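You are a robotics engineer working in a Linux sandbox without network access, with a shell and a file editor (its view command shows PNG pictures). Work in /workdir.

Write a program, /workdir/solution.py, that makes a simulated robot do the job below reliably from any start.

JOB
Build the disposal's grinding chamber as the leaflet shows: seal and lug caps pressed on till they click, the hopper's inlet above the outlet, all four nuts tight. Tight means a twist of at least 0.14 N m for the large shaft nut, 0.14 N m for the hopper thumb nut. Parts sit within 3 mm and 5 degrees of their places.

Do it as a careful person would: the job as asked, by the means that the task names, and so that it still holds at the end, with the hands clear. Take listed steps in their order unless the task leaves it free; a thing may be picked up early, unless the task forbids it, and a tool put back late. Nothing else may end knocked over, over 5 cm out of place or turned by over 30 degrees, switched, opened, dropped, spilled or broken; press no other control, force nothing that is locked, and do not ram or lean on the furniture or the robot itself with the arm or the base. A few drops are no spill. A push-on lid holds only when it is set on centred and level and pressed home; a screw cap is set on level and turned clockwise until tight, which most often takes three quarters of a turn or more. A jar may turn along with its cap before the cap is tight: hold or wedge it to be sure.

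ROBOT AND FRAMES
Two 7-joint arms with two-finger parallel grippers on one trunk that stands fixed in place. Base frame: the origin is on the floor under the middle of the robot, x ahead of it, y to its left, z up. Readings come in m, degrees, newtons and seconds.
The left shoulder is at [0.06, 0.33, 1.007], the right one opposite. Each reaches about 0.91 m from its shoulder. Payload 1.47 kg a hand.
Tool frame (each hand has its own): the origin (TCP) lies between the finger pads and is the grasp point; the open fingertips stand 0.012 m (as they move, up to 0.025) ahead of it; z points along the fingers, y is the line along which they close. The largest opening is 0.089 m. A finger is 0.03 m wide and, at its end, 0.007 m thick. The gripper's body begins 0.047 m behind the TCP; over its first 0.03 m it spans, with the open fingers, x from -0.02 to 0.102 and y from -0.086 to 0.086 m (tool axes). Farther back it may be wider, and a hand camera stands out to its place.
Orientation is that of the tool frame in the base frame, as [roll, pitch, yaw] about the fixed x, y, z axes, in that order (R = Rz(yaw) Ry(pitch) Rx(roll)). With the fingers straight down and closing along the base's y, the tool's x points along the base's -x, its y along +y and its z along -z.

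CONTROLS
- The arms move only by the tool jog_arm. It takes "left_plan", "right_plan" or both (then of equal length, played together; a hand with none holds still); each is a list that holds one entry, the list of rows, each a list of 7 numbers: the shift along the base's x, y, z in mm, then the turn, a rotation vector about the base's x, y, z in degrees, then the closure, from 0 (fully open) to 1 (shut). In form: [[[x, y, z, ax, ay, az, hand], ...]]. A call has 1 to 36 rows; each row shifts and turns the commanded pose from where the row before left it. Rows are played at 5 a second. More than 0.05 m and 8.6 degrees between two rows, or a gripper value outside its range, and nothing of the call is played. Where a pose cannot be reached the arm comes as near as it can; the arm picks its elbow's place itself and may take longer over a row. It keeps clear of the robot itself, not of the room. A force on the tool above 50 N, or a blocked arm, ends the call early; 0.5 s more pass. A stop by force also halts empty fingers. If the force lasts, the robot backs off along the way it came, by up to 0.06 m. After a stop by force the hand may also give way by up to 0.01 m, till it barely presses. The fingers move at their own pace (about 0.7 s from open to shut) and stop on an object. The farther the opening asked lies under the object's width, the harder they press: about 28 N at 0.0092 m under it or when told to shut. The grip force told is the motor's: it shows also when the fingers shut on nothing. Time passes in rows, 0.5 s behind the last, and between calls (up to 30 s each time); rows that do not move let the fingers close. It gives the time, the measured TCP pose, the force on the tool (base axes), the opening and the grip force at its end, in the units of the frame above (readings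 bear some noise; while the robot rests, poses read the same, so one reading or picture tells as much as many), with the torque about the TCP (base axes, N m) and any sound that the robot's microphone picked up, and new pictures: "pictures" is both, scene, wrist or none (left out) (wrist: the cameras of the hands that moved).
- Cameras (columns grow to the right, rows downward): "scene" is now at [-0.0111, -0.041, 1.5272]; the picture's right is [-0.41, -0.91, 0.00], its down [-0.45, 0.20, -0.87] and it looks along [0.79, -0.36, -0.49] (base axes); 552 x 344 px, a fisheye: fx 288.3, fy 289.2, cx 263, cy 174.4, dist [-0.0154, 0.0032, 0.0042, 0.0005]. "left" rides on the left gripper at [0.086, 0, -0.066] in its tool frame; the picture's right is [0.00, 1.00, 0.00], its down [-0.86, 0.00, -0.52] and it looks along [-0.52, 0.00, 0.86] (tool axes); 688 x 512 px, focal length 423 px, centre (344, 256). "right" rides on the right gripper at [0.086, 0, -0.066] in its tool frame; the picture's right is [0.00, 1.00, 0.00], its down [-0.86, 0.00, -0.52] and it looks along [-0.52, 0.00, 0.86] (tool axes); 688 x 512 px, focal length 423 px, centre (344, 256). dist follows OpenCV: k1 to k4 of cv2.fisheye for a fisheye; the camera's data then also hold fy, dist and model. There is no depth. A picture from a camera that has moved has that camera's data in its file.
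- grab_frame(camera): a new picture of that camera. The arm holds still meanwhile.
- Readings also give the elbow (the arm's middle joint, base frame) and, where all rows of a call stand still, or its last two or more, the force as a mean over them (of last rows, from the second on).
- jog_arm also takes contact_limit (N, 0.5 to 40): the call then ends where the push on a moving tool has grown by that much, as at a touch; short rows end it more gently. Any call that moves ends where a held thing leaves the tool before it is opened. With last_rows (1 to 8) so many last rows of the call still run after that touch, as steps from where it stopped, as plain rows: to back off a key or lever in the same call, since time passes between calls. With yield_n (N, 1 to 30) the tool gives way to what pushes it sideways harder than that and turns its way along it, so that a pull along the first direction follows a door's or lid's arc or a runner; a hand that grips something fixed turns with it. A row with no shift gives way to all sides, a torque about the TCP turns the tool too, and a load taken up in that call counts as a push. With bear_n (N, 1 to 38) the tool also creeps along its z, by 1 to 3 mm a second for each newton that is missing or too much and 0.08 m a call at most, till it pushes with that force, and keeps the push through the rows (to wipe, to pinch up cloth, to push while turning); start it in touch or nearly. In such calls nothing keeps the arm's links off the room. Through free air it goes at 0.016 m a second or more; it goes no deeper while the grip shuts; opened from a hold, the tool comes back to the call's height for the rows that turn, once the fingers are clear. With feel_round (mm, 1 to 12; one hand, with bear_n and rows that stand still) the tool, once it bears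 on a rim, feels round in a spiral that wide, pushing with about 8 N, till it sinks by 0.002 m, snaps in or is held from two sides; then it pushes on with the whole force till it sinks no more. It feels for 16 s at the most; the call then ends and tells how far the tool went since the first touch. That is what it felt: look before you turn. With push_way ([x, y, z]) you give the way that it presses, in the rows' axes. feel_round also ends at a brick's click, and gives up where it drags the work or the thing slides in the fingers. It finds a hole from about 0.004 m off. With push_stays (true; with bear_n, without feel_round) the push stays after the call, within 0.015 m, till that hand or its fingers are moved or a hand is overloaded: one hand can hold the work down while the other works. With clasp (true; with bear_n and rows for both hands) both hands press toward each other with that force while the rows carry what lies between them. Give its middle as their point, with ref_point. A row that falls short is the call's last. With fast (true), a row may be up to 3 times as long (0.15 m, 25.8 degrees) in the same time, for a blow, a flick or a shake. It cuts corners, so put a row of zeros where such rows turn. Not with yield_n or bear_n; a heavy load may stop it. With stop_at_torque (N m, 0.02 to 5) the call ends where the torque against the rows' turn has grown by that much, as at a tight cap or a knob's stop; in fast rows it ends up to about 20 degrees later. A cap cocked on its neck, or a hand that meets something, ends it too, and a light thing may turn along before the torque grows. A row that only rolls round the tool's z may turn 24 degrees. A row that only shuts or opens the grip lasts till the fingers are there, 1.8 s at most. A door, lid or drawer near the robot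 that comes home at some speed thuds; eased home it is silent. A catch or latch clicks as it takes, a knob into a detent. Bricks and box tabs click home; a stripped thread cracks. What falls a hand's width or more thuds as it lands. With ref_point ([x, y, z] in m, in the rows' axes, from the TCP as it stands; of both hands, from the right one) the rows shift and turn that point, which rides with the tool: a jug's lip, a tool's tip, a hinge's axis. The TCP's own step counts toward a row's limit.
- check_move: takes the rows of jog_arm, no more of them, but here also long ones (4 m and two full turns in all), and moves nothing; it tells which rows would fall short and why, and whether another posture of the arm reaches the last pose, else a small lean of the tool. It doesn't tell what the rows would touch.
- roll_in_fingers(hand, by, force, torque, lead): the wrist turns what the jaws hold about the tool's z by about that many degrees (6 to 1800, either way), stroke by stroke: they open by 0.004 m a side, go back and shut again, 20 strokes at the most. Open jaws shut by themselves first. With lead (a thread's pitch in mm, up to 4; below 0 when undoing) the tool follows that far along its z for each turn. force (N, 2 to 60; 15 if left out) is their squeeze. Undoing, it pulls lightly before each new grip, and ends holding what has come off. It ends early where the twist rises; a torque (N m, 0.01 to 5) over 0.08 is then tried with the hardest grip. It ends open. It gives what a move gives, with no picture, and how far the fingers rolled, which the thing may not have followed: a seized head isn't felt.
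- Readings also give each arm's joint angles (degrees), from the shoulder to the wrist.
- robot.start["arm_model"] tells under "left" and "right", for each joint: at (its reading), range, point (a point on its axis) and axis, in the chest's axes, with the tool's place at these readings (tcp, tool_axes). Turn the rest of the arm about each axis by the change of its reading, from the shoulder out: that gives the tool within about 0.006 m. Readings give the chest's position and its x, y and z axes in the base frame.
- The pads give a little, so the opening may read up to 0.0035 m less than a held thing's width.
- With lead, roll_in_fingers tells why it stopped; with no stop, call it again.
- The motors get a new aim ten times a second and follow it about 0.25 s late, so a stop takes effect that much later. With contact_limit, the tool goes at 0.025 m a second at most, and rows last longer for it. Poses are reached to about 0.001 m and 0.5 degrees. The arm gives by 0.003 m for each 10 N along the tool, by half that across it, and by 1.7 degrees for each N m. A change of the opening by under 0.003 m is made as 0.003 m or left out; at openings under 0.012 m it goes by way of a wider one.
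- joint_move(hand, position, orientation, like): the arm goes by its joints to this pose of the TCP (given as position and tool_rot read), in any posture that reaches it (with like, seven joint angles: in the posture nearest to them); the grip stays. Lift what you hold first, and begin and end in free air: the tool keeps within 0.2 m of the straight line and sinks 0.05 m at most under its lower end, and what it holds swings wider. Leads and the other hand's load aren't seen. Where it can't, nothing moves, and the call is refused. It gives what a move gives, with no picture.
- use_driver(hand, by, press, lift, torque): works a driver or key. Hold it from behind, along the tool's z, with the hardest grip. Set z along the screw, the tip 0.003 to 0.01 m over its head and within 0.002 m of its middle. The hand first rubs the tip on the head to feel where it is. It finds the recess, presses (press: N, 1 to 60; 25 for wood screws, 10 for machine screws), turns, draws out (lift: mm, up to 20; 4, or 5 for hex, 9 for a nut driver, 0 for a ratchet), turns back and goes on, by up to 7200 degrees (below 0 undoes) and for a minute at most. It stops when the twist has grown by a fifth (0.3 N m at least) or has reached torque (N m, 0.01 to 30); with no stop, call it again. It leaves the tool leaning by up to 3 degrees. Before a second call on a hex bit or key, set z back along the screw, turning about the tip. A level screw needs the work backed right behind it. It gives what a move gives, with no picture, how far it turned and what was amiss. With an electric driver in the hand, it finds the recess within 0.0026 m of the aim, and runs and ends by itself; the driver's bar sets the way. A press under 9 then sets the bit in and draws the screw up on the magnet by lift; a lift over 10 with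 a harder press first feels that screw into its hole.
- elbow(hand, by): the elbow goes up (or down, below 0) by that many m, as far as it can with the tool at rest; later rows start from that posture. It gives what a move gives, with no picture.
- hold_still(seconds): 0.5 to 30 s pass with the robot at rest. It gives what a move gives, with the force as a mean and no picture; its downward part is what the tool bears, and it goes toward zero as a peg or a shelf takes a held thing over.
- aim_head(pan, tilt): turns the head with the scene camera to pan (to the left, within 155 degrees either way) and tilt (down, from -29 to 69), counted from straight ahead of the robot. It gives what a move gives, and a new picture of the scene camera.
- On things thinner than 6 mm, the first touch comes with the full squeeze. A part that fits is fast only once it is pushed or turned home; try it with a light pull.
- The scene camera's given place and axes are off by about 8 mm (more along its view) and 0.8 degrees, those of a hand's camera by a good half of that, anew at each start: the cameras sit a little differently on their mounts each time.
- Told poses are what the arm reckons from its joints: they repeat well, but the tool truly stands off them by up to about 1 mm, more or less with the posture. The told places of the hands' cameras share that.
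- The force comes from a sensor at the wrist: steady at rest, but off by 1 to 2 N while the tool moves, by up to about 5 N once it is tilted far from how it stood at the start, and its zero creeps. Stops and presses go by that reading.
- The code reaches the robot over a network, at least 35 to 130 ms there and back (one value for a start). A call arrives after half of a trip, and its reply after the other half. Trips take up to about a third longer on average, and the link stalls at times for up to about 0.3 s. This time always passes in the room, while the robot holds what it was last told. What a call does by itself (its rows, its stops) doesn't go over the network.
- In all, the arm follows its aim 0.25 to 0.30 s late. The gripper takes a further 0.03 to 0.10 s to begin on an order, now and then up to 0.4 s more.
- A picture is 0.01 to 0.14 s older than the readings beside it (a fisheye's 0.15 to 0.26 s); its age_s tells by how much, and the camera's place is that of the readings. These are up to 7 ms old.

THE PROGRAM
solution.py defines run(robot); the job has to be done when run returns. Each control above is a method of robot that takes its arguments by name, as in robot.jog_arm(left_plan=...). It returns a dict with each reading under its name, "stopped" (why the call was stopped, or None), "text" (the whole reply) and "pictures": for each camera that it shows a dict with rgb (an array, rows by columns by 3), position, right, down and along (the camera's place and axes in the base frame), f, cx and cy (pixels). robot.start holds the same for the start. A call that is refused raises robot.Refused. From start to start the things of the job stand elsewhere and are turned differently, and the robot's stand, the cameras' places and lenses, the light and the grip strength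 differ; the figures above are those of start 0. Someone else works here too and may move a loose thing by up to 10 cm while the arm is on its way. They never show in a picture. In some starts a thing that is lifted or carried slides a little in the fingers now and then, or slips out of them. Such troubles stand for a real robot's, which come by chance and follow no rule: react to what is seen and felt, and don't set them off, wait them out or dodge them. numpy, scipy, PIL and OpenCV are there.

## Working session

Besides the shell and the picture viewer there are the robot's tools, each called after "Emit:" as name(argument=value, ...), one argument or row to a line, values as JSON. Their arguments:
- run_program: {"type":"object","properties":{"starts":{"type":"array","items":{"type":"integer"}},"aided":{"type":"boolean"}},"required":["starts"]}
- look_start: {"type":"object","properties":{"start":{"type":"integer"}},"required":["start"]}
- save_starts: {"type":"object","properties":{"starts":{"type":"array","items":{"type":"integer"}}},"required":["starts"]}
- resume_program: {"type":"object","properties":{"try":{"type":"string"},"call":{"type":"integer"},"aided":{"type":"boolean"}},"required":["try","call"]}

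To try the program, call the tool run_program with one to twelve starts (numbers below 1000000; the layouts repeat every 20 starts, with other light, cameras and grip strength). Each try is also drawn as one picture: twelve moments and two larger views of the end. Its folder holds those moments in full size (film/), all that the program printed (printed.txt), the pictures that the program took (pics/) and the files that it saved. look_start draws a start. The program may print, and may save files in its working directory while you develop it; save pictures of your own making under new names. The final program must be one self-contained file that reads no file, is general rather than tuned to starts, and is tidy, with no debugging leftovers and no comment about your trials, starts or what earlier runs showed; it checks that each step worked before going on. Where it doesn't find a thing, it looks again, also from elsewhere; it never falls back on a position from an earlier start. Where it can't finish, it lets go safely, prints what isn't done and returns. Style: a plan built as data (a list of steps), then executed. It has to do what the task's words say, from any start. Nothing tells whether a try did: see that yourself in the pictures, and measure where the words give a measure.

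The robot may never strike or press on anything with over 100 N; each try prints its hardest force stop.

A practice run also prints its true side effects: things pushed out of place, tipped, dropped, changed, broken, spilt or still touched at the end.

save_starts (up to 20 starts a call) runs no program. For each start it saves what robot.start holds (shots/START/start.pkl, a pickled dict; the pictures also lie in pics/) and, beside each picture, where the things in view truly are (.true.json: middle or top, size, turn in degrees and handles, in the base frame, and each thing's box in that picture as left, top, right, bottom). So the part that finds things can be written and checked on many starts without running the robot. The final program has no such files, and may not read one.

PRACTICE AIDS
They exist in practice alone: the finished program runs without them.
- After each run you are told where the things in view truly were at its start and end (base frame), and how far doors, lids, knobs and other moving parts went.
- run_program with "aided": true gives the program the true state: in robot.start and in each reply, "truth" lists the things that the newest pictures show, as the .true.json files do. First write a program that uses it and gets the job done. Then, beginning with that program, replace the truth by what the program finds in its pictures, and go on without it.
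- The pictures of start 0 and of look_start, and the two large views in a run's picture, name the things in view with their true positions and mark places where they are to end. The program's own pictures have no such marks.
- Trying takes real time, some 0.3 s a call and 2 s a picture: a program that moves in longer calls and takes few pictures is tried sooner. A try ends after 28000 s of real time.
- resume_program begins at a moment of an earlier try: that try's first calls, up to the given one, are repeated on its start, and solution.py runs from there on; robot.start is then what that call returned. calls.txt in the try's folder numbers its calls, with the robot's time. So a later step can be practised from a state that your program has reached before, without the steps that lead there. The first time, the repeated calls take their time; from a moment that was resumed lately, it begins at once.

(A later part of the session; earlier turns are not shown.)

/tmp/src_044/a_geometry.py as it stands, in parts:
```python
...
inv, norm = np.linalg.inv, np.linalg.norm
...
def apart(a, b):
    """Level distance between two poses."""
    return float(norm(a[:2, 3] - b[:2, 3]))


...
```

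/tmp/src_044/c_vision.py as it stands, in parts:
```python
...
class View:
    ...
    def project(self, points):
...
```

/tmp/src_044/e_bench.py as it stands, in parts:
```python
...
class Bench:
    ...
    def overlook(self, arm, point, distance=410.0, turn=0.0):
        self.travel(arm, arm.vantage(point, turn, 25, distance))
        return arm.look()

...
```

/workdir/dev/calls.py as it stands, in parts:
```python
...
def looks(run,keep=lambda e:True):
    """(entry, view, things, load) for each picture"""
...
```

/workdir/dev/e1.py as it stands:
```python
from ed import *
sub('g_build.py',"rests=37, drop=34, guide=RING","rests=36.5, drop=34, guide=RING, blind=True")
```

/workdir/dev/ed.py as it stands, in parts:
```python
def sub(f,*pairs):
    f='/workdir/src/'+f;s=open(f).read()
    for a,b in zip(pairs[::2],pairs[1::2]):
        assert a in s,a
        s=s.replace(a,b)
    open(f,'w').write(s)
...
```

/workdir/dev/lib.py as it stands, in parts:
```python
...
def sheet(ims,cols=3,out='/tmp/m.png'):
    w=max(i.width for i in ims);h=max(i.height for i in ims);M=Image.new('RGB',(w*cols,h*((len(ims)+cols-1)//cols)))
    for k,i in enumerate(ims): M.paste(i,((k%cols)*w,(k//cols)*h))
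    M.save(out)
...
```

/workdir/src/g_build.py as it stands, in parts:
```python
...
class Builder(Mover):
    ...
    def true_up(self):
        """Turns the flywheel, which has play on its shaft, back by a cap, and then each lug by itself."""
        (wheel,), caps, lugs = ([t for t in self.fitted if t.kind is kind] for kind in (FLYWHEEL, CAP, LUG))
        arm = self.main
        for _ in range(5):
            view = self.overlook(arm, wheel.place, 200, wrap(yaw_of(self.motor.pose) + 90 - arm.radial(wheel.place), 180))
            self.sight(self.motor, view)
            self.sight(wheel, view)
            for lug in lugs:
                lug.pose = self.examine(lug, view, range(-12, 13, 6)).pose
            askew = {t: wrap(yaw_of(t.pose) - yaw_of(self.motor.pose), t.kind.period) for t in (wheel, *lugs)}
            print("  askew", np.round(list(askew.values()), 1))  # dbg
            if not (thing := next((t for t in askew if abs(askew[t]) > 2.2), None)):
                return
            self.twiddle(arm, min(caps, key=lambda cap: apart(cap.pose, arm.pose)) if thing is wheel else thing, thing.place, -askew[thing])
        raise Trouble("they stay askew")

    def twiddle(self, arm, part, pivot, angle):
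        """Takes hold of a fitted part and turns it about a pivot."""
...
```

```bash
cd /workdir/dev; cat mock.py; cat calls.py; cat lk.py; grep -n "askew" ../runs/04[34]*/out.txt | cut -c1-110 | awk -F: '{printf "%s %s\n", substr($1,9,12), $3}' | awk '{if($1!=p){printf "\n%s",$1;p=$1}; $1="";$2=""; printf "%s",$0}'
```

```text
"""kinematic dry run of the whole plan with perfect vision"""
import lib
from lib import *
from lay import things
NAMES={'compact disposal motor':MOTOR,'shaft spacer':SPACER,'flywheel':FLYWHEEL,'swivel lug':LUG,'grind ring':RING,'body gasket':GASKET,'hopper':HOPPER,'shaft seal':SEAL,'large shaft nut':SHAFT_NUT,'lug cap':CAP,'hopper thumb nut':THUMB_NUT}
OFF={MOTOR:(0,1.5),HOPPER:(0,8.4),LUG:(3.5,0)}
def world(s):
    out=[]
    for n,L in things(s).items():
        for t in L:
            if n in NAMES:
                k=NAMES[n];z=861 if k is MOTOR else t['foot_top_z'][0]*1000
                out.append(Thing(k,level((t['centre'][0]*1000,t['centre'][1]*1000,z),t['yaw'])@level(-np.r_[OFF.get(k,(0,0)),0])))
    seal=[t for t in out if t.kind is SEAL][0];gas=[t for t in out if t.kind is GASKET][0]
    out+=[Thing(PARTS_TRAY,seal.pose@level((85,117,-4))),Thing(HOPPER_TRAY,gas.pose@level(-RACK))]
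    return out
class Robot:
    class Refused(Exception): pass
    def __init__(s,n):
        s.start=pickle.load(open(f'/workdir/shots/{n}/start.pkl','rb'));s.o=dict(s.start);s.calls=0;s.b=None;s.worst=(99,'')
    def house(s,arm,Q):
        _,_,ax,pv=arm.forward(Q);H=pv[:,3]-190*ax[:,3];y=np.where(H[:,2]>1100,H[:,1],0);i=y.argmin();s.ey=min(getattr(s,'ey',0),y[i])
        if y[i]<-float(os.environ.get('H',999)) and len(Q)>1: P('\n  HOUSE',H[i].round(),i,Q[0].round(),Q[-1].round(),arm.forward(Q[[0,-1]])[1].round().tolist(),end='')
    def put(s,h,T,like=None):
        arm=s.b.arms[h=='right'];q,ok=arm.solve(T)
        if not ok[0] and abs(q[0,6])<ROLL_LIMIT-1: print('   UNREACHABLE',h,T[:3,3],q[0].round())
        if like is not None: q=np.array([like])
        if h=='right': s.house(arm,q)
        s.o=dict(s.o);s.o[h+'_position']=T[:3,3]/1000;s.o[h+'_tool_rot']=Rotation.from_matrix(T[:3,:3]).as_euler('xyz',degrees=True);s.o[h+'_joint angles']=q[0];s.o['text']='heard: snap';s.calls+=1;s.o['stopped']=None;return s.o
    def joint_move(s,hand,position,orientation,like):
        arm=s.b.arms[hand=='right'];q0=arm.reading('joint angles');R,p,_,_=arm.forward(q0+np.linspace(0,1,25)[:,None]*(np.array(like)-q0));Ts=np.array([frame(b,a) for a,b in zip(R,p)])
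        if hand=='right': s.house(arm,q0+np.linspace(0,1,25)[:,None]*(np.array(like)-q0));s.ups=getattr(s,'ups',0)+(like[1]==0)
        if s.b.motor:
            g=s.b.clearance(hand_kind(round(arm.opening),True).shape,Ts,s.b.things(arm.load),60).min()
            if arm.load: g=min(g,s.b.clearance(arm.load.shape,Ts@arm.hold,s.b.things(arm.load),60).min())
            if g<20: print('   LOW SWING',hand,round(g),Ts[0,:3,3].round(),Ts[-1,:3,3].round())
        return s.put(hand,frame(np.array(position)*1000,Rotation.from_euler('xyz',orientation,degrees=True).as_matrix()),like)
    def jog_arm(s,left_plan=None,right_plan=None,**k):
        h='left' if left_plan else 'right';rows=(left_plan or right_plan)[0];arm=s.b.arms[h=='right'];T=arm.pose;assert len(rows)<=36;Ts=[]
        for r in rows: T=frame(T[:3,3]+r[:3],spin(r[3:6])@T[:3,:3]);Ts.append(T)
        if s.b.motor and 'contact_limit' not in k and norm(rows[0][:3])>13:
            g=s.b.clearance(hand_kind(round(arm.opening),True).shape,Ts[1:] or Ts,s.b.things(arm.load),60).min()
            if arm.load: g=min(g,s.b.clearance(arm.load.shape,np.array(Ts)@arm.hold,s.b.things(arm.load),60).min())
            if g<2: print('   CLOSE GLIDE',h,round(g),Ts[0][:3,3],T[:3,3])
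        s.put(h,T);w=(1-rows[-1][6])*89
        near=[t for t in s.b.loose if apart(t.pose,T)<t.kind.grip.offset+15 and T[2,3]<t.place[2]+t.shape.high+22+10*('stop_at_torque' in k)]
        s.o[h+'_opening']=max([w]+[t.kind.grip.width for t in near[:1]])/1000
        s.o[h+'_moment']=[0,0,.25*(rows[0][5]==-3)]
        if 'stop_at_torque' in k: s.o['stopped']='torque'
        if 'contact_limit' in k and arm.load and rows[0][2]<-1 and s.b.cur.blind and apart(arm.load.pose,s.b.motor.pose)<100: s.put(h,shifted(T,(3+s.b.cur.rests-1-s.b.cur.drop)*UP))
        if 'contact_limit' in k and abs(rows[0][2])<.1: s.o['stopped']='touch'
        return s.o
    def hold_still(s,seconds): s.calls+=1;return s.o
class Dry(Builder):
    def track(s,*a): return True
    def spot(s,*a): return True
    def examine(s,t,*a): return t
    def gauge(s,*a): pass
    def relocate(s,t,arm=None): s.overlook(arm,t.place,330)
    def locate(s,arm,step): s.part.pose=s.seat(step);return True
    def shut(s,arm,grip): arm.open_to(grip.width-grip.squeeze)
    def calibrate(s,arm,t): arm.calibrated=True;print('   CALIBRATE',arm.side)
Arm.look=lambda s:None;Arm.grips=property(lambda s:True)
import builtins;P=builtins.print
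def quiet(*a,**k):
    t=str(a[0]) if a else ''
    if t.startswith('PICK'): P(a[1].split()[-1]+':%s%d/%d'%(a[2][0],a[6],a[4]),end=' ')
    elif t.startswith(' stroke'): P('~%d'%a[1],end=' ')
    elif t.startswith(('   ','DRAW','While','RETURN')): P(*a,end='; ')
builtins.print=quiet
def fuzz(n):
    g=np.random.default_rng(n);W=world(0);m=[t for t in W if t.kind is MOTOR][0];pt,ht=W[-2:];U=g.uniform
    mode=n//1000
    c=np.array([U(430,460) if g.random()<.15 else U(610,740),U(-150,20),861]);c[1]=U(-40,10) if c[0]<500 else c[1]
    a=U(-60,85)
    new={pt:level((c[0]+a,c[1]-U(265,330),740),-90+U(-7,7)),ht:level((c[0]+np.clip(a+U(-15,55),-10,90),c[1]+U(257,295),740),-90+U(-7,7))}
    for t in W[:-2]:
        if t is m: t.pose=level(c,U(-180,180))
        else: tr=ht if t.kind in(GASKET,HOPPER) else pt;t.pose=new[tr]@inv(tr.pose)@t.pose
    for t in new: t.pose=new[t]
    if mode>1:
        ang=(-1 if mode==2 else 1)*U(35,50);T=level((0,0,0),ang)@level((U(660,720)-c[0],U(-40,40)-c[1],0))
        for t in W: t.pose=T@t.pose
    return W
for n in map(int,sys.argv[1:]):
    r=Robot(n%20 if n<1000 else 0);b=r.b=Dry(r);W=world(n) if n<1000 else fuzz(n);b.motor=[t for t in W if t.kind is MOTOR][0];b.trays=W[-2:];b.loose=[t for t in W if t.kind.grip]
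    b.main=b.nearest_arm(b.motor.place+145*heading(bearing(b.motor.place)-90));b.main.calibrated=True
    for t in b.trays: b.nearest_arm(t.place).calibrated=True
    t=time.time();P('\n==',n,b.motor.place[:2].round(),round(yaw_of(b.motor.pose)),*[(t.place-b.motor.place)[:2].round() for t in b.trays],end=' ')
    try:
        for step in PLAN[3:]: b.cur=step;step.do(b)
    except Trouble as e: P('TROUBLE',step,e)
    except Exception: import traceback; P(traceback.format_exc())
    P(round(time.time()-t),'s','elbow',round(r.ey),'ups',r.ups,flush=True)
from lib import *
def load(run): return pickle.load(open(f'/workdir/runs/{run}/log.pkl','rb'))
def show(L,a=0,b=9999):
    for e in L:
        if not a<=e["n"]<=b or "reply" not in e or e['n']==0: continue
        k=e['args'];o=e['reply'];h='left' if 'left_plan' in k or k.get('hand')=='left' or k.get('camera')=='left' else 'right'
        if e['name'] in('hold_still','grab_frame'): continue
        rows=k.get(h+'_plan',[[]])[0];T=Rotation.from_euler('xyz',o[h+'_tool_rot'],degrees=True).as_matrix()
        print(e['n'],'%.0f'%o['clock'],e['name'][:5],h[0],len(rows) or '',np.sum(rows,0)[:6].round(1) if rows else '',{a:b for a,b in k.items() if a in('contact_limit','bear_n','feel_round')} or '','->',(1000*np.array(o[h+'_position'])).round(1),'az%.0f'%bearing(T[:,0]),'w%.1f'%(1000*o[h+'_opening']),'F',np.array(o[h+'_force']),'M%.2f'%o[h+'_moment'][2],(o['stopped'] or '')[:110],*[l for l in o['text'].splitlines() if 'heard' in l])
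KINDS={k.name:k for k in (MOTOR,PARTS_TRAY,HOPPER_TRAY,SEAL,SPACER,FLYWHEEL,SHAFT_NUT,LUG,CAP,RING,GASKET,HOPPER,THUMB_NUT)}
def looks(run,keep=lambda e:True):
    """(entry, view, things, load) for each picture"""
    L=load(run);files=sorted(glob.glob(f'/workdir/runs/{run}/pics/*_[lr]*.png'))[2:];out=[]
    for e,f in zip([e for e in L if 'state' in e],files):
        if not keep(e): continue
        s=e['state'];v=view(f,s['mount']);v.hand=Thing(hand_kind(round(s['opening'])),s['tool'])
        T=[Thing(KINDS[n],p) for n,p,_,_ in s['things']];ld=[t for t,x in zip(T,s['things']) if x[2]]
        out.append((e,v,T,ld[0] if ld else None))
    return out
if __name__=='__main__': show(load(sys.argv[1]),*map(int,sys.argv[2:]))
"""lk.py RUN KINDWORD n n n ... : crops round the loose parts of that kind"""
from calls import *
run,word,ns=sys.argv[1],sys.argv[2],list(map(int,sys.argv[3:]));ims=[]
for e,v,T,ld in looks(run,lambda e:e['n'] in ns):
    c=[t for t,x in zip(T,e['state']['things']) if word in t.kind.name and not x[3]]
    t=ld or min(c,key=lambda t:apart(t.pose,e['state']['tool']))
    uv=v.project(t.place+5*UP);h=40*423/norm(v.eye-t.place)
    im=Image.fromarray(((v.rgb/255.)**.7*255).astype(np.uint8)).crop((uv[0]-h,uv[1]-h,uv[0]+h,uv[1]+h)).resize((330,330),Image.LANCZOS)
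    d=ImageDraw.Draw(im);d.text((3,3),f"{e['n']} {t.place.round(1)}",fill=(255,255,0));d.ellipse((163,163,167,167),fill=(0,255,0));ims.append(im)
sheet(ims,4,'/tmp/m.png')

043_start137  [-0.4 -0.7 0.3]
044_start120  [0.2 0.9 3. ]  [0.3 1.3 0.4]
044_start122  [-1.7 0. -2.7]  [-1.7 -0. 1.6]
044_start123  [-0.3 -0.1 1. ]
044_start125  [0.4 0.2 0.3]
044_start126  [-5.3 -4.7 -0.2]  [-0.1 -2.6 5.9]  [-0.1 3.1 8.1]  [-0.1 -5.2 8.8]  [-0.3 2.9 7.1]  truing up the flywheel and its lugs  [-0.9 2.8 6. ]  [-1. 1.6 5.9]  [-0.6 1.8 -0.7]
044_start127  [-0.2 -1. 0.5]
044_start128  [ 0. -0.1 -1.4]
044_start129  [1.5 1.6 1.3]
044_start136  [1. 0.4 0.7]
044_start139  [0.7 0.6 2.9]  [ 0.3 0.2 -4.2]  [0.3 0.2 0.3]
044_start141  [1.7 2.4 1.2]  [1.7 1.7 1.2]
044_start157  [-0.5 -0.7 -1.6]
```

```bash
cd /workdir/dev; python3 - <<'E'
from ed import *
sub('g_build.py',
"""        for _ in range(5):
            view = self.overlook(arm, wheel.place""","""        for _ in range(8):
            view = self.overlook(arm, wheel.place""",
"""            self.twiddle(arm, min(caps, key=lambda cap: apart(cap.pose, arm.pose)) if thing is wheel else thing, thing.place, -askew[thing])
""","""            if thing is wheel:
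                self.twiddle(arm, min(caps, key=lambda cap: apart(cap.pose, arm.pose)), wheel.place, -askew[wheel])
            else:                               # a lug swings on a little by itself
                self.twiddle(arm, thing, thing.place, -0.6 * askew[thing])
""")
E
cat lib.py sl.py; tail -30 ../runs/044_start123/out.txt | cut -c1-150; python3 calls.py 044_start123 758 790 | cut -c1-200; python3 calls.py 038_start117 668 705 | cut -c1-200; ls ../start0 ../shots/0 ../shots/0/pics
```

```text
import sys,glob,json,pickle,time,os
src=''.join(open(f).read() for f in sorted(glob.glob('/workdir/src/[a-z]_*.py')))
exec(compile(src,'solution.py','exec'))
from PIL import Image,ImageDraw
np.set_printoptions(precision=2,suppress=True,linewidth=180)
def pic(f):
    j=json.load(open(f.replace('.png','.json')));j['rgb']=cv2.imread(f)[...,::-1].copy();return j
CAM=frame((86,0,-66),Rotation.from_matrix(np.array([[0,1,0],[-.855,0,-.5185],[-.5185,0,.855]]).T).as_matrix())
def view(f,mount=np.eye(4),w=None):
    v=View(pic(f),mount);v.name=f
    if 'scene' not in f:
        v.tool=v.told@inv(CAM)
        if w is not None: v.hand=Thing(hand_kind(w),v.tool)
    return v
def mnt(c): return frame(c[:3],spin(c[3:]))
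R1=mnt([2.36,.5,6.1,-.32,.03,-.12]);L1=mnt([4.6,1.9,-3.5,-.22,-.46,.28])
def overlay(v,things,s=3,others=(),rough=True,crop=True,size=600,gamma=.7):
    im=cv2.resize(((v.rgb/255.)**gamma*255).astype(np.uint8),None,fx=s,fy=s,interpolation=cv2.INTER_CUBIC);U=[]
    for t in things:
        P,W=t.shape.edges(apply(inv(t.pose),v.eye),rough);P=apply(t.pose,P);W=W@t.pose[:3,:3].T;k=v.shows(P,[o for o in (*others,*things) if o is not t])
        if not k.any(): continue
        n,f,c=v.nearest_edges(P[k],W[k],1);uv=v.project(P[k]);U.append(uv)
        for p,o,w in zip(uv,norm(f-uv,axis=1),c): cv2.circle(im,tuple(np.round(((p+.5)*s-.5)*16).astype(int)),18,(0,255,0) if o<.8 and w>.4 else (255,0,255),-1,cv2.LINE_AA,4)
    im=Image.fromarray(im)
    if crop and U:
        uv=np.concatenate(U);c=(uv.max(0)+uv.min(0))/2*s;h=(uv.max(0)-uv.min(0)).max()*s/2+8*s
        im=im.crop((c[0]-h,c[1]-h,c[0]+h,c[1]+h)).resize((size,size),Image.LANCZOS)
    else: im=im.resize((size,int(size*im.height/im.width)),Image.LANCZOS)
    ImageDraw.Draw(im).text((3,3),'/'.join(getattr(v,'name','').split('/')[-3::2]),fill=(255,255,0));return im
def sheet(ims,cols=3,out='/tmp/m.png'):
    w=max(i.width for i in ims);h=max(i.height for i in ims);M=Image.new('RGB',(w*cols,h*((len(ims)+cols-1)//cols)))
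    for k,i in enumerate(ims): M.paste(i,((k%cols)*w,(k//cols)*h))
    M.save(out)
def desc(t): return '%-11s %s yaw %6.1f tilt %4.1f score %.2f'%(t.kind.name,t.place,yaw_of(t.pose),tilt_of(t.pose),t.score)
def tune(build,x,widths=(4,3,3,2,2,1.5,1,1),free=None):
    """build(x)->[(shape,pose,view,others)]; fits the numbers in x"""
    x=dict(x);free=free or list(x)
    def pts(x,keep=None):
        out=[]
        for n,(sh,T,v,oth) in enumerate(build(x)):
            eye=apply(inv(T),v.eye);E=[(apply(s.at,p),w@s.at[:3,:3].T) for s in sh.solids for p,w in s.edges(apply(s.back,eye))]
            P,W=(np.concatenate(c) for c in zip(*E));out.append((P,W,sh,T,v,oth,eye))
        return out
    for w in widths:
        M=[]
        for P,W,sh,T,v,oth,eye in pts(x):
            k=~sh.hides(P,eye)&v.shows(apply(T,P),oth);M.append((k,*v.nearest_edges(apply(T,P[k]),W[k]@T[:3,:3].T,w)))
        def res(x):
            return np.concatenate([((o[4].project(apply(o[3],o[0][m[0]]))-m[2])*m[1]).sum(1) for o,m in zip(pts(x),M)])
        r=res(x);J=[]
        for k in free:
            try: J.append((res({**x,k:x[k]+1e-4})-r)/1e-4)
            except IndexError: J.append((r-res({**x,k:x[k]-1e-4}))/1e-4)
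        J=np.array(J).T;w0=np.concatenate([m[3] for m in M]);dx=np.zeros(len(free))
        for it in range(5):
            ww=w0/(1+((r+J@dx)/(.6*w))**2);dx=-np.linalg.solve((J.T*ww)@J+1e-1*np.eye(len(free)),(J.T*ww)@r)
        for k,d in zip(free,dx): x[k]+=d
    print({k:round(float(v),2) for k,v in x.items()},round(np.mean((abs(r+J@dx)<1)*w0),2));return x
from tr import *
def tool(o,h): return frame(1000*np.array(o[h+'_position']),Rotation.from_euler('xyz',o[h+'_tool_rot'],degrees=True).as_matrix())
def truth(o):
    tr=o.get('truth')
    return [t for v in tr.values() for t in v] if isinstance(tr,dict) else tr or []
if __name__=='__main__':
 for r in sorted(glob.glob('/workdir/runs/%s_*/log.pkl'%sys.argv[1])):
  run=r.split('/')[-2];L=load(run);first=None;clock=0;out=[];N=0
  for e in L:
    if 'reply' in e and 'left the tool' in (e['reply'].get('stopped') or ''): out.append(f"LEFT {first and first[0].split()[-1]}@{e['n']}+{e['reply']['clock']-(first[2] if first else 0):.0f}s")
    clock=e.get('reply',{}).get('clock',clock)
    if 'state' not in e: continue
    s=e['state'];ld=[x for x in s['things'] if x[2]]
    if not ld: first=None;continue
    n,P=ld[0][:2];c=[t for t in truth(e['reply']) if NAMES.get(t['name']) is KINDS[n]]
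    if not c: continue
    t=min(c,key=lambda t:norm(1000*np.array(t['centre'])-P[:3,3]));p=apply(inv(s['tool']),1000*np.array(t['centre']))
    if not first: first=(n,p,clock);N+=1;seen=p
    elif norm(p-seen)>1.9 and s['opening']>2: out.append(f"{n.split()[-1]}@{e['n']}{s['where'][-2][:3]}{(p-seen).round().astype(int).tolist()}t{t.get('tilt')}");seen=p
  print(run,N,*out)
  grip 21.6 27.9 [-0.8  0.2  1.1]
  firm [0. 0. 0.] 0.0 0.79
  firm [-0.2  0.   0. ] 0.0 0.8
While fitting a thumb nut: stopped in row 5 (right hand): the held thing left the tool; the commanded pose is now the measured one.
  search 0 0 0 (array([-0., -0.,  0.]), 0.81)
  search 0 0 0 (array([-109.,    7.,   -4.]), 0.72)
  track motor [ 0.1  0.2 -0. ] 0.0 0.86
PICK thumb nut right cost 5.2 lean 0 az -30 1557.7
While fitting a thumb nut: the thumb nut is no longer where it was.
  search 0 0 0 (array([-0., -0.,  0.]), 0.81)
  search 0 0 0 (array([-91., 143.,   0.]), 0.78)
  track motor [ 0.4  0.3 -0.2] 0.0 0.85
PICK thumb nut right cost 5.3 lean 0 az 0 1614.5
While fitting a thumb nut: the thumb nut is no longer where it was.
  search 0 0 0 (array([-0., -0., -0.]), 0.82)
  search 0 0 0 (array([-128.,  100.,   -0.]), 0.69)
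  track motor [0.7 0.3 0.1] -0.0 0.86
PICK thumb nut right cost 5.2 lean 0 az 30 1667.3
While fitting a thumb nut: the thumb nut is no longer where it was.
  search 0 0 0 (array([-1., -1.,  0.]), 0.8)
  search 0 0 0 (array([-28.,  14.,  -0.]), 0.5)
  search 45 0 0 (array([-110.,  138.,    0.]), 0.73)
  track motor [0.3 0.3 0. ] 0.0 0.89
PICK thumb nut right cost 5.2 lean 0 az 75 1734.9
While fitting a thumb nut: the thumb nut is no longer where it was.
  search 0 0 0 (array([-0., -0., -0.]), 0.8)
  search 0 0 0 None
While fitting a thumb nut: stopped (right hand): the arm was blocked (upper arm on something outside); the commanded pose is now the measured one.
Stopped while fitting a thumb nut: it went wrong too often.
Not done: fitting a thumb nut; pushing the motor back to its place; clearing the hands.
759 1506 jog_a r 4 [ 0.  0. 40.  0.  0.  0.]  -> [ 576.5 -441.2  812.1] az-30 w21.6 F [-0.8  0.   0.3] M0.02 
762 1508 jog_a r 11 [  0.    0.  235.5   0.    0.    0. ]  -> [ 575.8 -441.6  904.3] az-30 w6.4 F [-0.7  0.   0.3] M0.02 stopped in row 5 (right hand): the held thing left the tool; the commanded pose
764 1511 jog_a r 1 [0. 0. 0. 0. 0. 0.]  -> [ 575.9 -441.5  903.8] az-30 w14.4 F [-0.6  0.   0.6] M0.02 
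765 1518 jog_a r 35 [  0.    0.  139.7   0.    0.    0. ] {'contact_limit': 9} -> [ 575.4 -441.6 1044.4] az-30 w14.4 F [-0.8 -0.3  0.3] M0.02 
766 1520 joint r    -> [ 568.5 -108.3 1094.7] az23 w14.4 F [-0.8 -0.2  0.8] M0.00 
769 1546 joint r    -> [ 529.6 -430.4 1058. ] az-12 w14.4 F [-0.8  0.   0.5] M0.01 
772 1551 joint r    -> [ 398.6    8.2 1081. ] az-5 w14.4 F [-0.6  0.1  0.6] M0.02 
773 1554 joint r    -> [ 556.  -163.5 1043.8] az-91 w14.4 F [-0.5 -0.2  0.3] M0.01 
774 1555 jog_a r 1 [0. 0. 0. 0. 0. 0.]  -> [ 556.  -163.6 1043.7] az-91 w31.6 F [-0.5 -0.2  0.2] M0.02 
775 1557 jog_a r 5 [   0.4    0.1 -101.1   -0.    -0.1   -0.2]  -> [ 556.8 -163.7  943. ] az-91 w31.6 F [-0.4  0.   0.8] M0.02 
778 1560 jog_a r 5 [  0.   0. 100.   0.   0.   0.]  -> [ 556.9 -163.3 1042.2] az-91 w31.6 F [-0.4  0.1  0.6] M0.01 
779 1562 joint r    -> [ 398.     8.7 1082.4] az-15 w31.6 F [-0.3 -0.1  0.4] M0.03 
780 1565 joint r    -> [ 466.2 -433.3 1043.7] az-30 w31.6 F [-0.8 -0.1  0.1] M0.02 
781 1566 jog_a r 1 [0. 0. 0. 0. 0. 0.]  -> [ 465.9 -434.6 1043.7] az-30 w31.6 F [-0.4  0.   0.6] M0.01 
785 1570 jog_a r 1 [0. 0. 0. 0. 0. 0.]  -> [ 465.9 -434.5 1043.7] az-30 w39.6 F [-0.2 -0.1  0.6] M0.02 
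786 1571 jog_a r 1 [0. 0. 0. 0. 0. 0.] {'contact_limit': 9} -> [ 465.9 -434.5 1043.7] az-30 w39.6 F [-0.6 -0.1  0.4] M0.02 
787 1574 joint r    -> [ 568.4 -109.7 1094.6] az23 w39.6 F [-0.8 -0.3  0.9] M0.01 
790 1604 joint r    -> [ 421.3 -422.5 1053.1] az-14 w39.6 F [ 0.  -0.6  0.4] M0.05 
668 1239 joint r    -> [ 567.5  -99.7 1094.5] az25 w39.6 F [ 0.5 -1.1  1. ] M0.06 
671 1272 joint r    -> [ 570.6 -312.5 1057.2] az2 w39.6 F [ 0.2 -1.2  0.7] M0.05 
674 1276 joint r    -> [ 650.8 -163.9 1042.4] az-30 w39.6 F [-0.2 -0.3  0.7] M-0.04 
675 1277 jog_a r 1 [0. 0. 0. 0. 0. 0.]  -> [ 650.8 -164.2 1042.4] az-30 w31.5 F [-0.3 -0.3  0.6] M-0.04 
676 1278 jog_a r 5 [  -0.3    0.  -100.     0.1    0.1   -0.1]  -> [ 650.  -163.6  942.8] az-30 w31.5 F [0.4 0.1 0.6] M-0.02 
679 1282 jog_a r 5 [  0.    0.  101.1   0.    0.    0. ]  -> [ 649.6 -163.9 1043.1] az-30 w31.5 F [-0.2 -0.7  0.6] M-0.04 
680 1284 joint r    -> [ 715.8 -348.3 1043.3] az-15 w31.5 F [ 0.7 -0.7  0.3] M-0.02 
681 1284 jog_a r 1 [0. 0. 0. 0. 0. 0.]  -> [ 715.8 -347.5 1043.6] az-15 w31.5 F [ 0.1 -0.1  0.2] M-0.03 
684 1288 jog_a r 11 [  12.1   -0.3 -231.9   -0.1    0.     0. ]  -> [ 728.3 -347.3  811.3] az-15 w31.5 F [ 0.1 -0.1  0.7] M-0.02 
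685 1290 jog_a r 5 [ -0.4  -0.5 -16.6  -0.1  -0.1   0. ] {'contact_limit': 4.0} -> [ 727.2 -347.7  794.4] az-15 w31.5 F [0.1 0.  0.4] M-0.02 
688 1292 jog_a r 3 [ -0.5  -0.8 -10.2  -0.1   0.   -0. ] {'contact_limit': 4.0} -> [ 726.6 -348.6  784.4] az-15 w31.5 F [-0.2 -0.5  0.3] M-0.03 
689 1294 jog_a r 7 [  0.4  -0.1 -12.8   0.4  -0.    0. ] {'contact_limit': 4.0} -> [ 727.4 -349.3  771.9] az-15 w31.5 F [ 0.2 -0.6  0.3] M-0.03 
690 1295 jog_a r 1 [0. 0. 0. 0. 0. 0.]  -> [ 727.4 -349.2  772. ] az-15 w20.7 F [ 0.2 -0.4  0.7] M-0.03 
694 1299 jog_a r 4 [ 0.  0. 40.  0.  0.  0.]  -> [ 727.2 -348.4  811.9] az-15 w20.7 F [ 0.  -0.7  0.2] M-0.04 
697 1304 jog_a r 11 [-20.    0.6 235.6   0.    0.    0. ]  -> [ 707.9 -347.4 1047.1] az-15 w20.7 F [ 0.3 -0.6  0. ] M-0.03 
698 1306 joint r    -> [ 650.2 -166.3 1046.8] az-30 w20.7 F [ 0.6  0.1 -0.2] M-0.02 
699 1308 jog_a r 6 [  -0.3    1.5 -123.6    0.2   -0.     0.2]  -> [ 650.3 -163.8  924. ] az-30 w20.7 F [ 0.2  0.  -0.2] M-0.04 
703 1318 jog_a r 31 [  0.    0.  123.1   0.    0.    0. ] {'contact_limit': 9} -> [ 650.1 -163.4 1047.2] az-30 w20.7 F [ 0.  -0.6  0. ] M-0.03 
704 1319 joint r    -> [ 706.6 -349.9 1047.4] az-25 w20.7 F [ 0.5 -0.2  0.2] M-0.04 
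705 1322 jog_a r 11 [  20.1    0.6 -235.2    0.1    0.    -0. ]  -> [ 727.1 -347.3  811.9] az-25 w20.7 F [ 0.2 -0.1  0.1] M-0.03 
../shots/0:
pics
start.pkl

../shots/0/pics:
000_left.json
000_left.png
000_left.true.json
000_right.json
000_right.png
000_right.true.json
000_scene.json
000_scene.png
000_scene.true.json

../start0:
pics
```

```bash
cd /workdir/dev; cat > crop.py <<'E'
"""crop.py RUN x y z half calls... : crops round a point"""
from calls import *
run=sys.argv[1];p=np.array(list(map(float,sys.argv[2:5])));H=float(sys.argv[5]);ns=list(map(int,sys.argv[6:]));ims=[]
for e,v,T,ld in looks(run,lambda e:e['n'] in ns):
    uv=v.project(p);h=H*423/norm(v.eye-p)
    im=Image.fromarray(((v.rgb/255.)**.7*255).astype(np.uint8)).crop((uv[0]-h,uv[1]-h,uv[0]+h,uv[1]+h)).resize((330,330),Image.LANCZOS)
    d=ImageDraw.Draw(im);d.text((3,3),f"{e['n']} d{norm(v.eye-p):.0f}",fill=(255,255,0));ims.append(im)
sheet(ims,4,'/tmp/m.png')
E
python3 crop.py 038_start117 727 -349 750 24 673 683 687 692; cp /tmp/m.png /tmp/m1.png; python3 crop.py 044_start123 572 -441 750 40 756 758 771 792; python3 -c "
from PIL import Image
a=Image.open('/tmp/m1.png');b=Image.open('/tmp/m.png');M=Image.new('RGB',(a.width,a.height*2));M.paste(a,(0,0));M.paste(b,(0,a.height));M.save('/tmp/m.png')"; ls ../ ../runs/044_start123 | head -40
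```

```text
../:
dev
pics
runs
shots
solution.py
src
start0

../runs/044_start123:
calls.txt
film
film.png
log.pkl
out.txt
pics
printed.txt
solution.py
```

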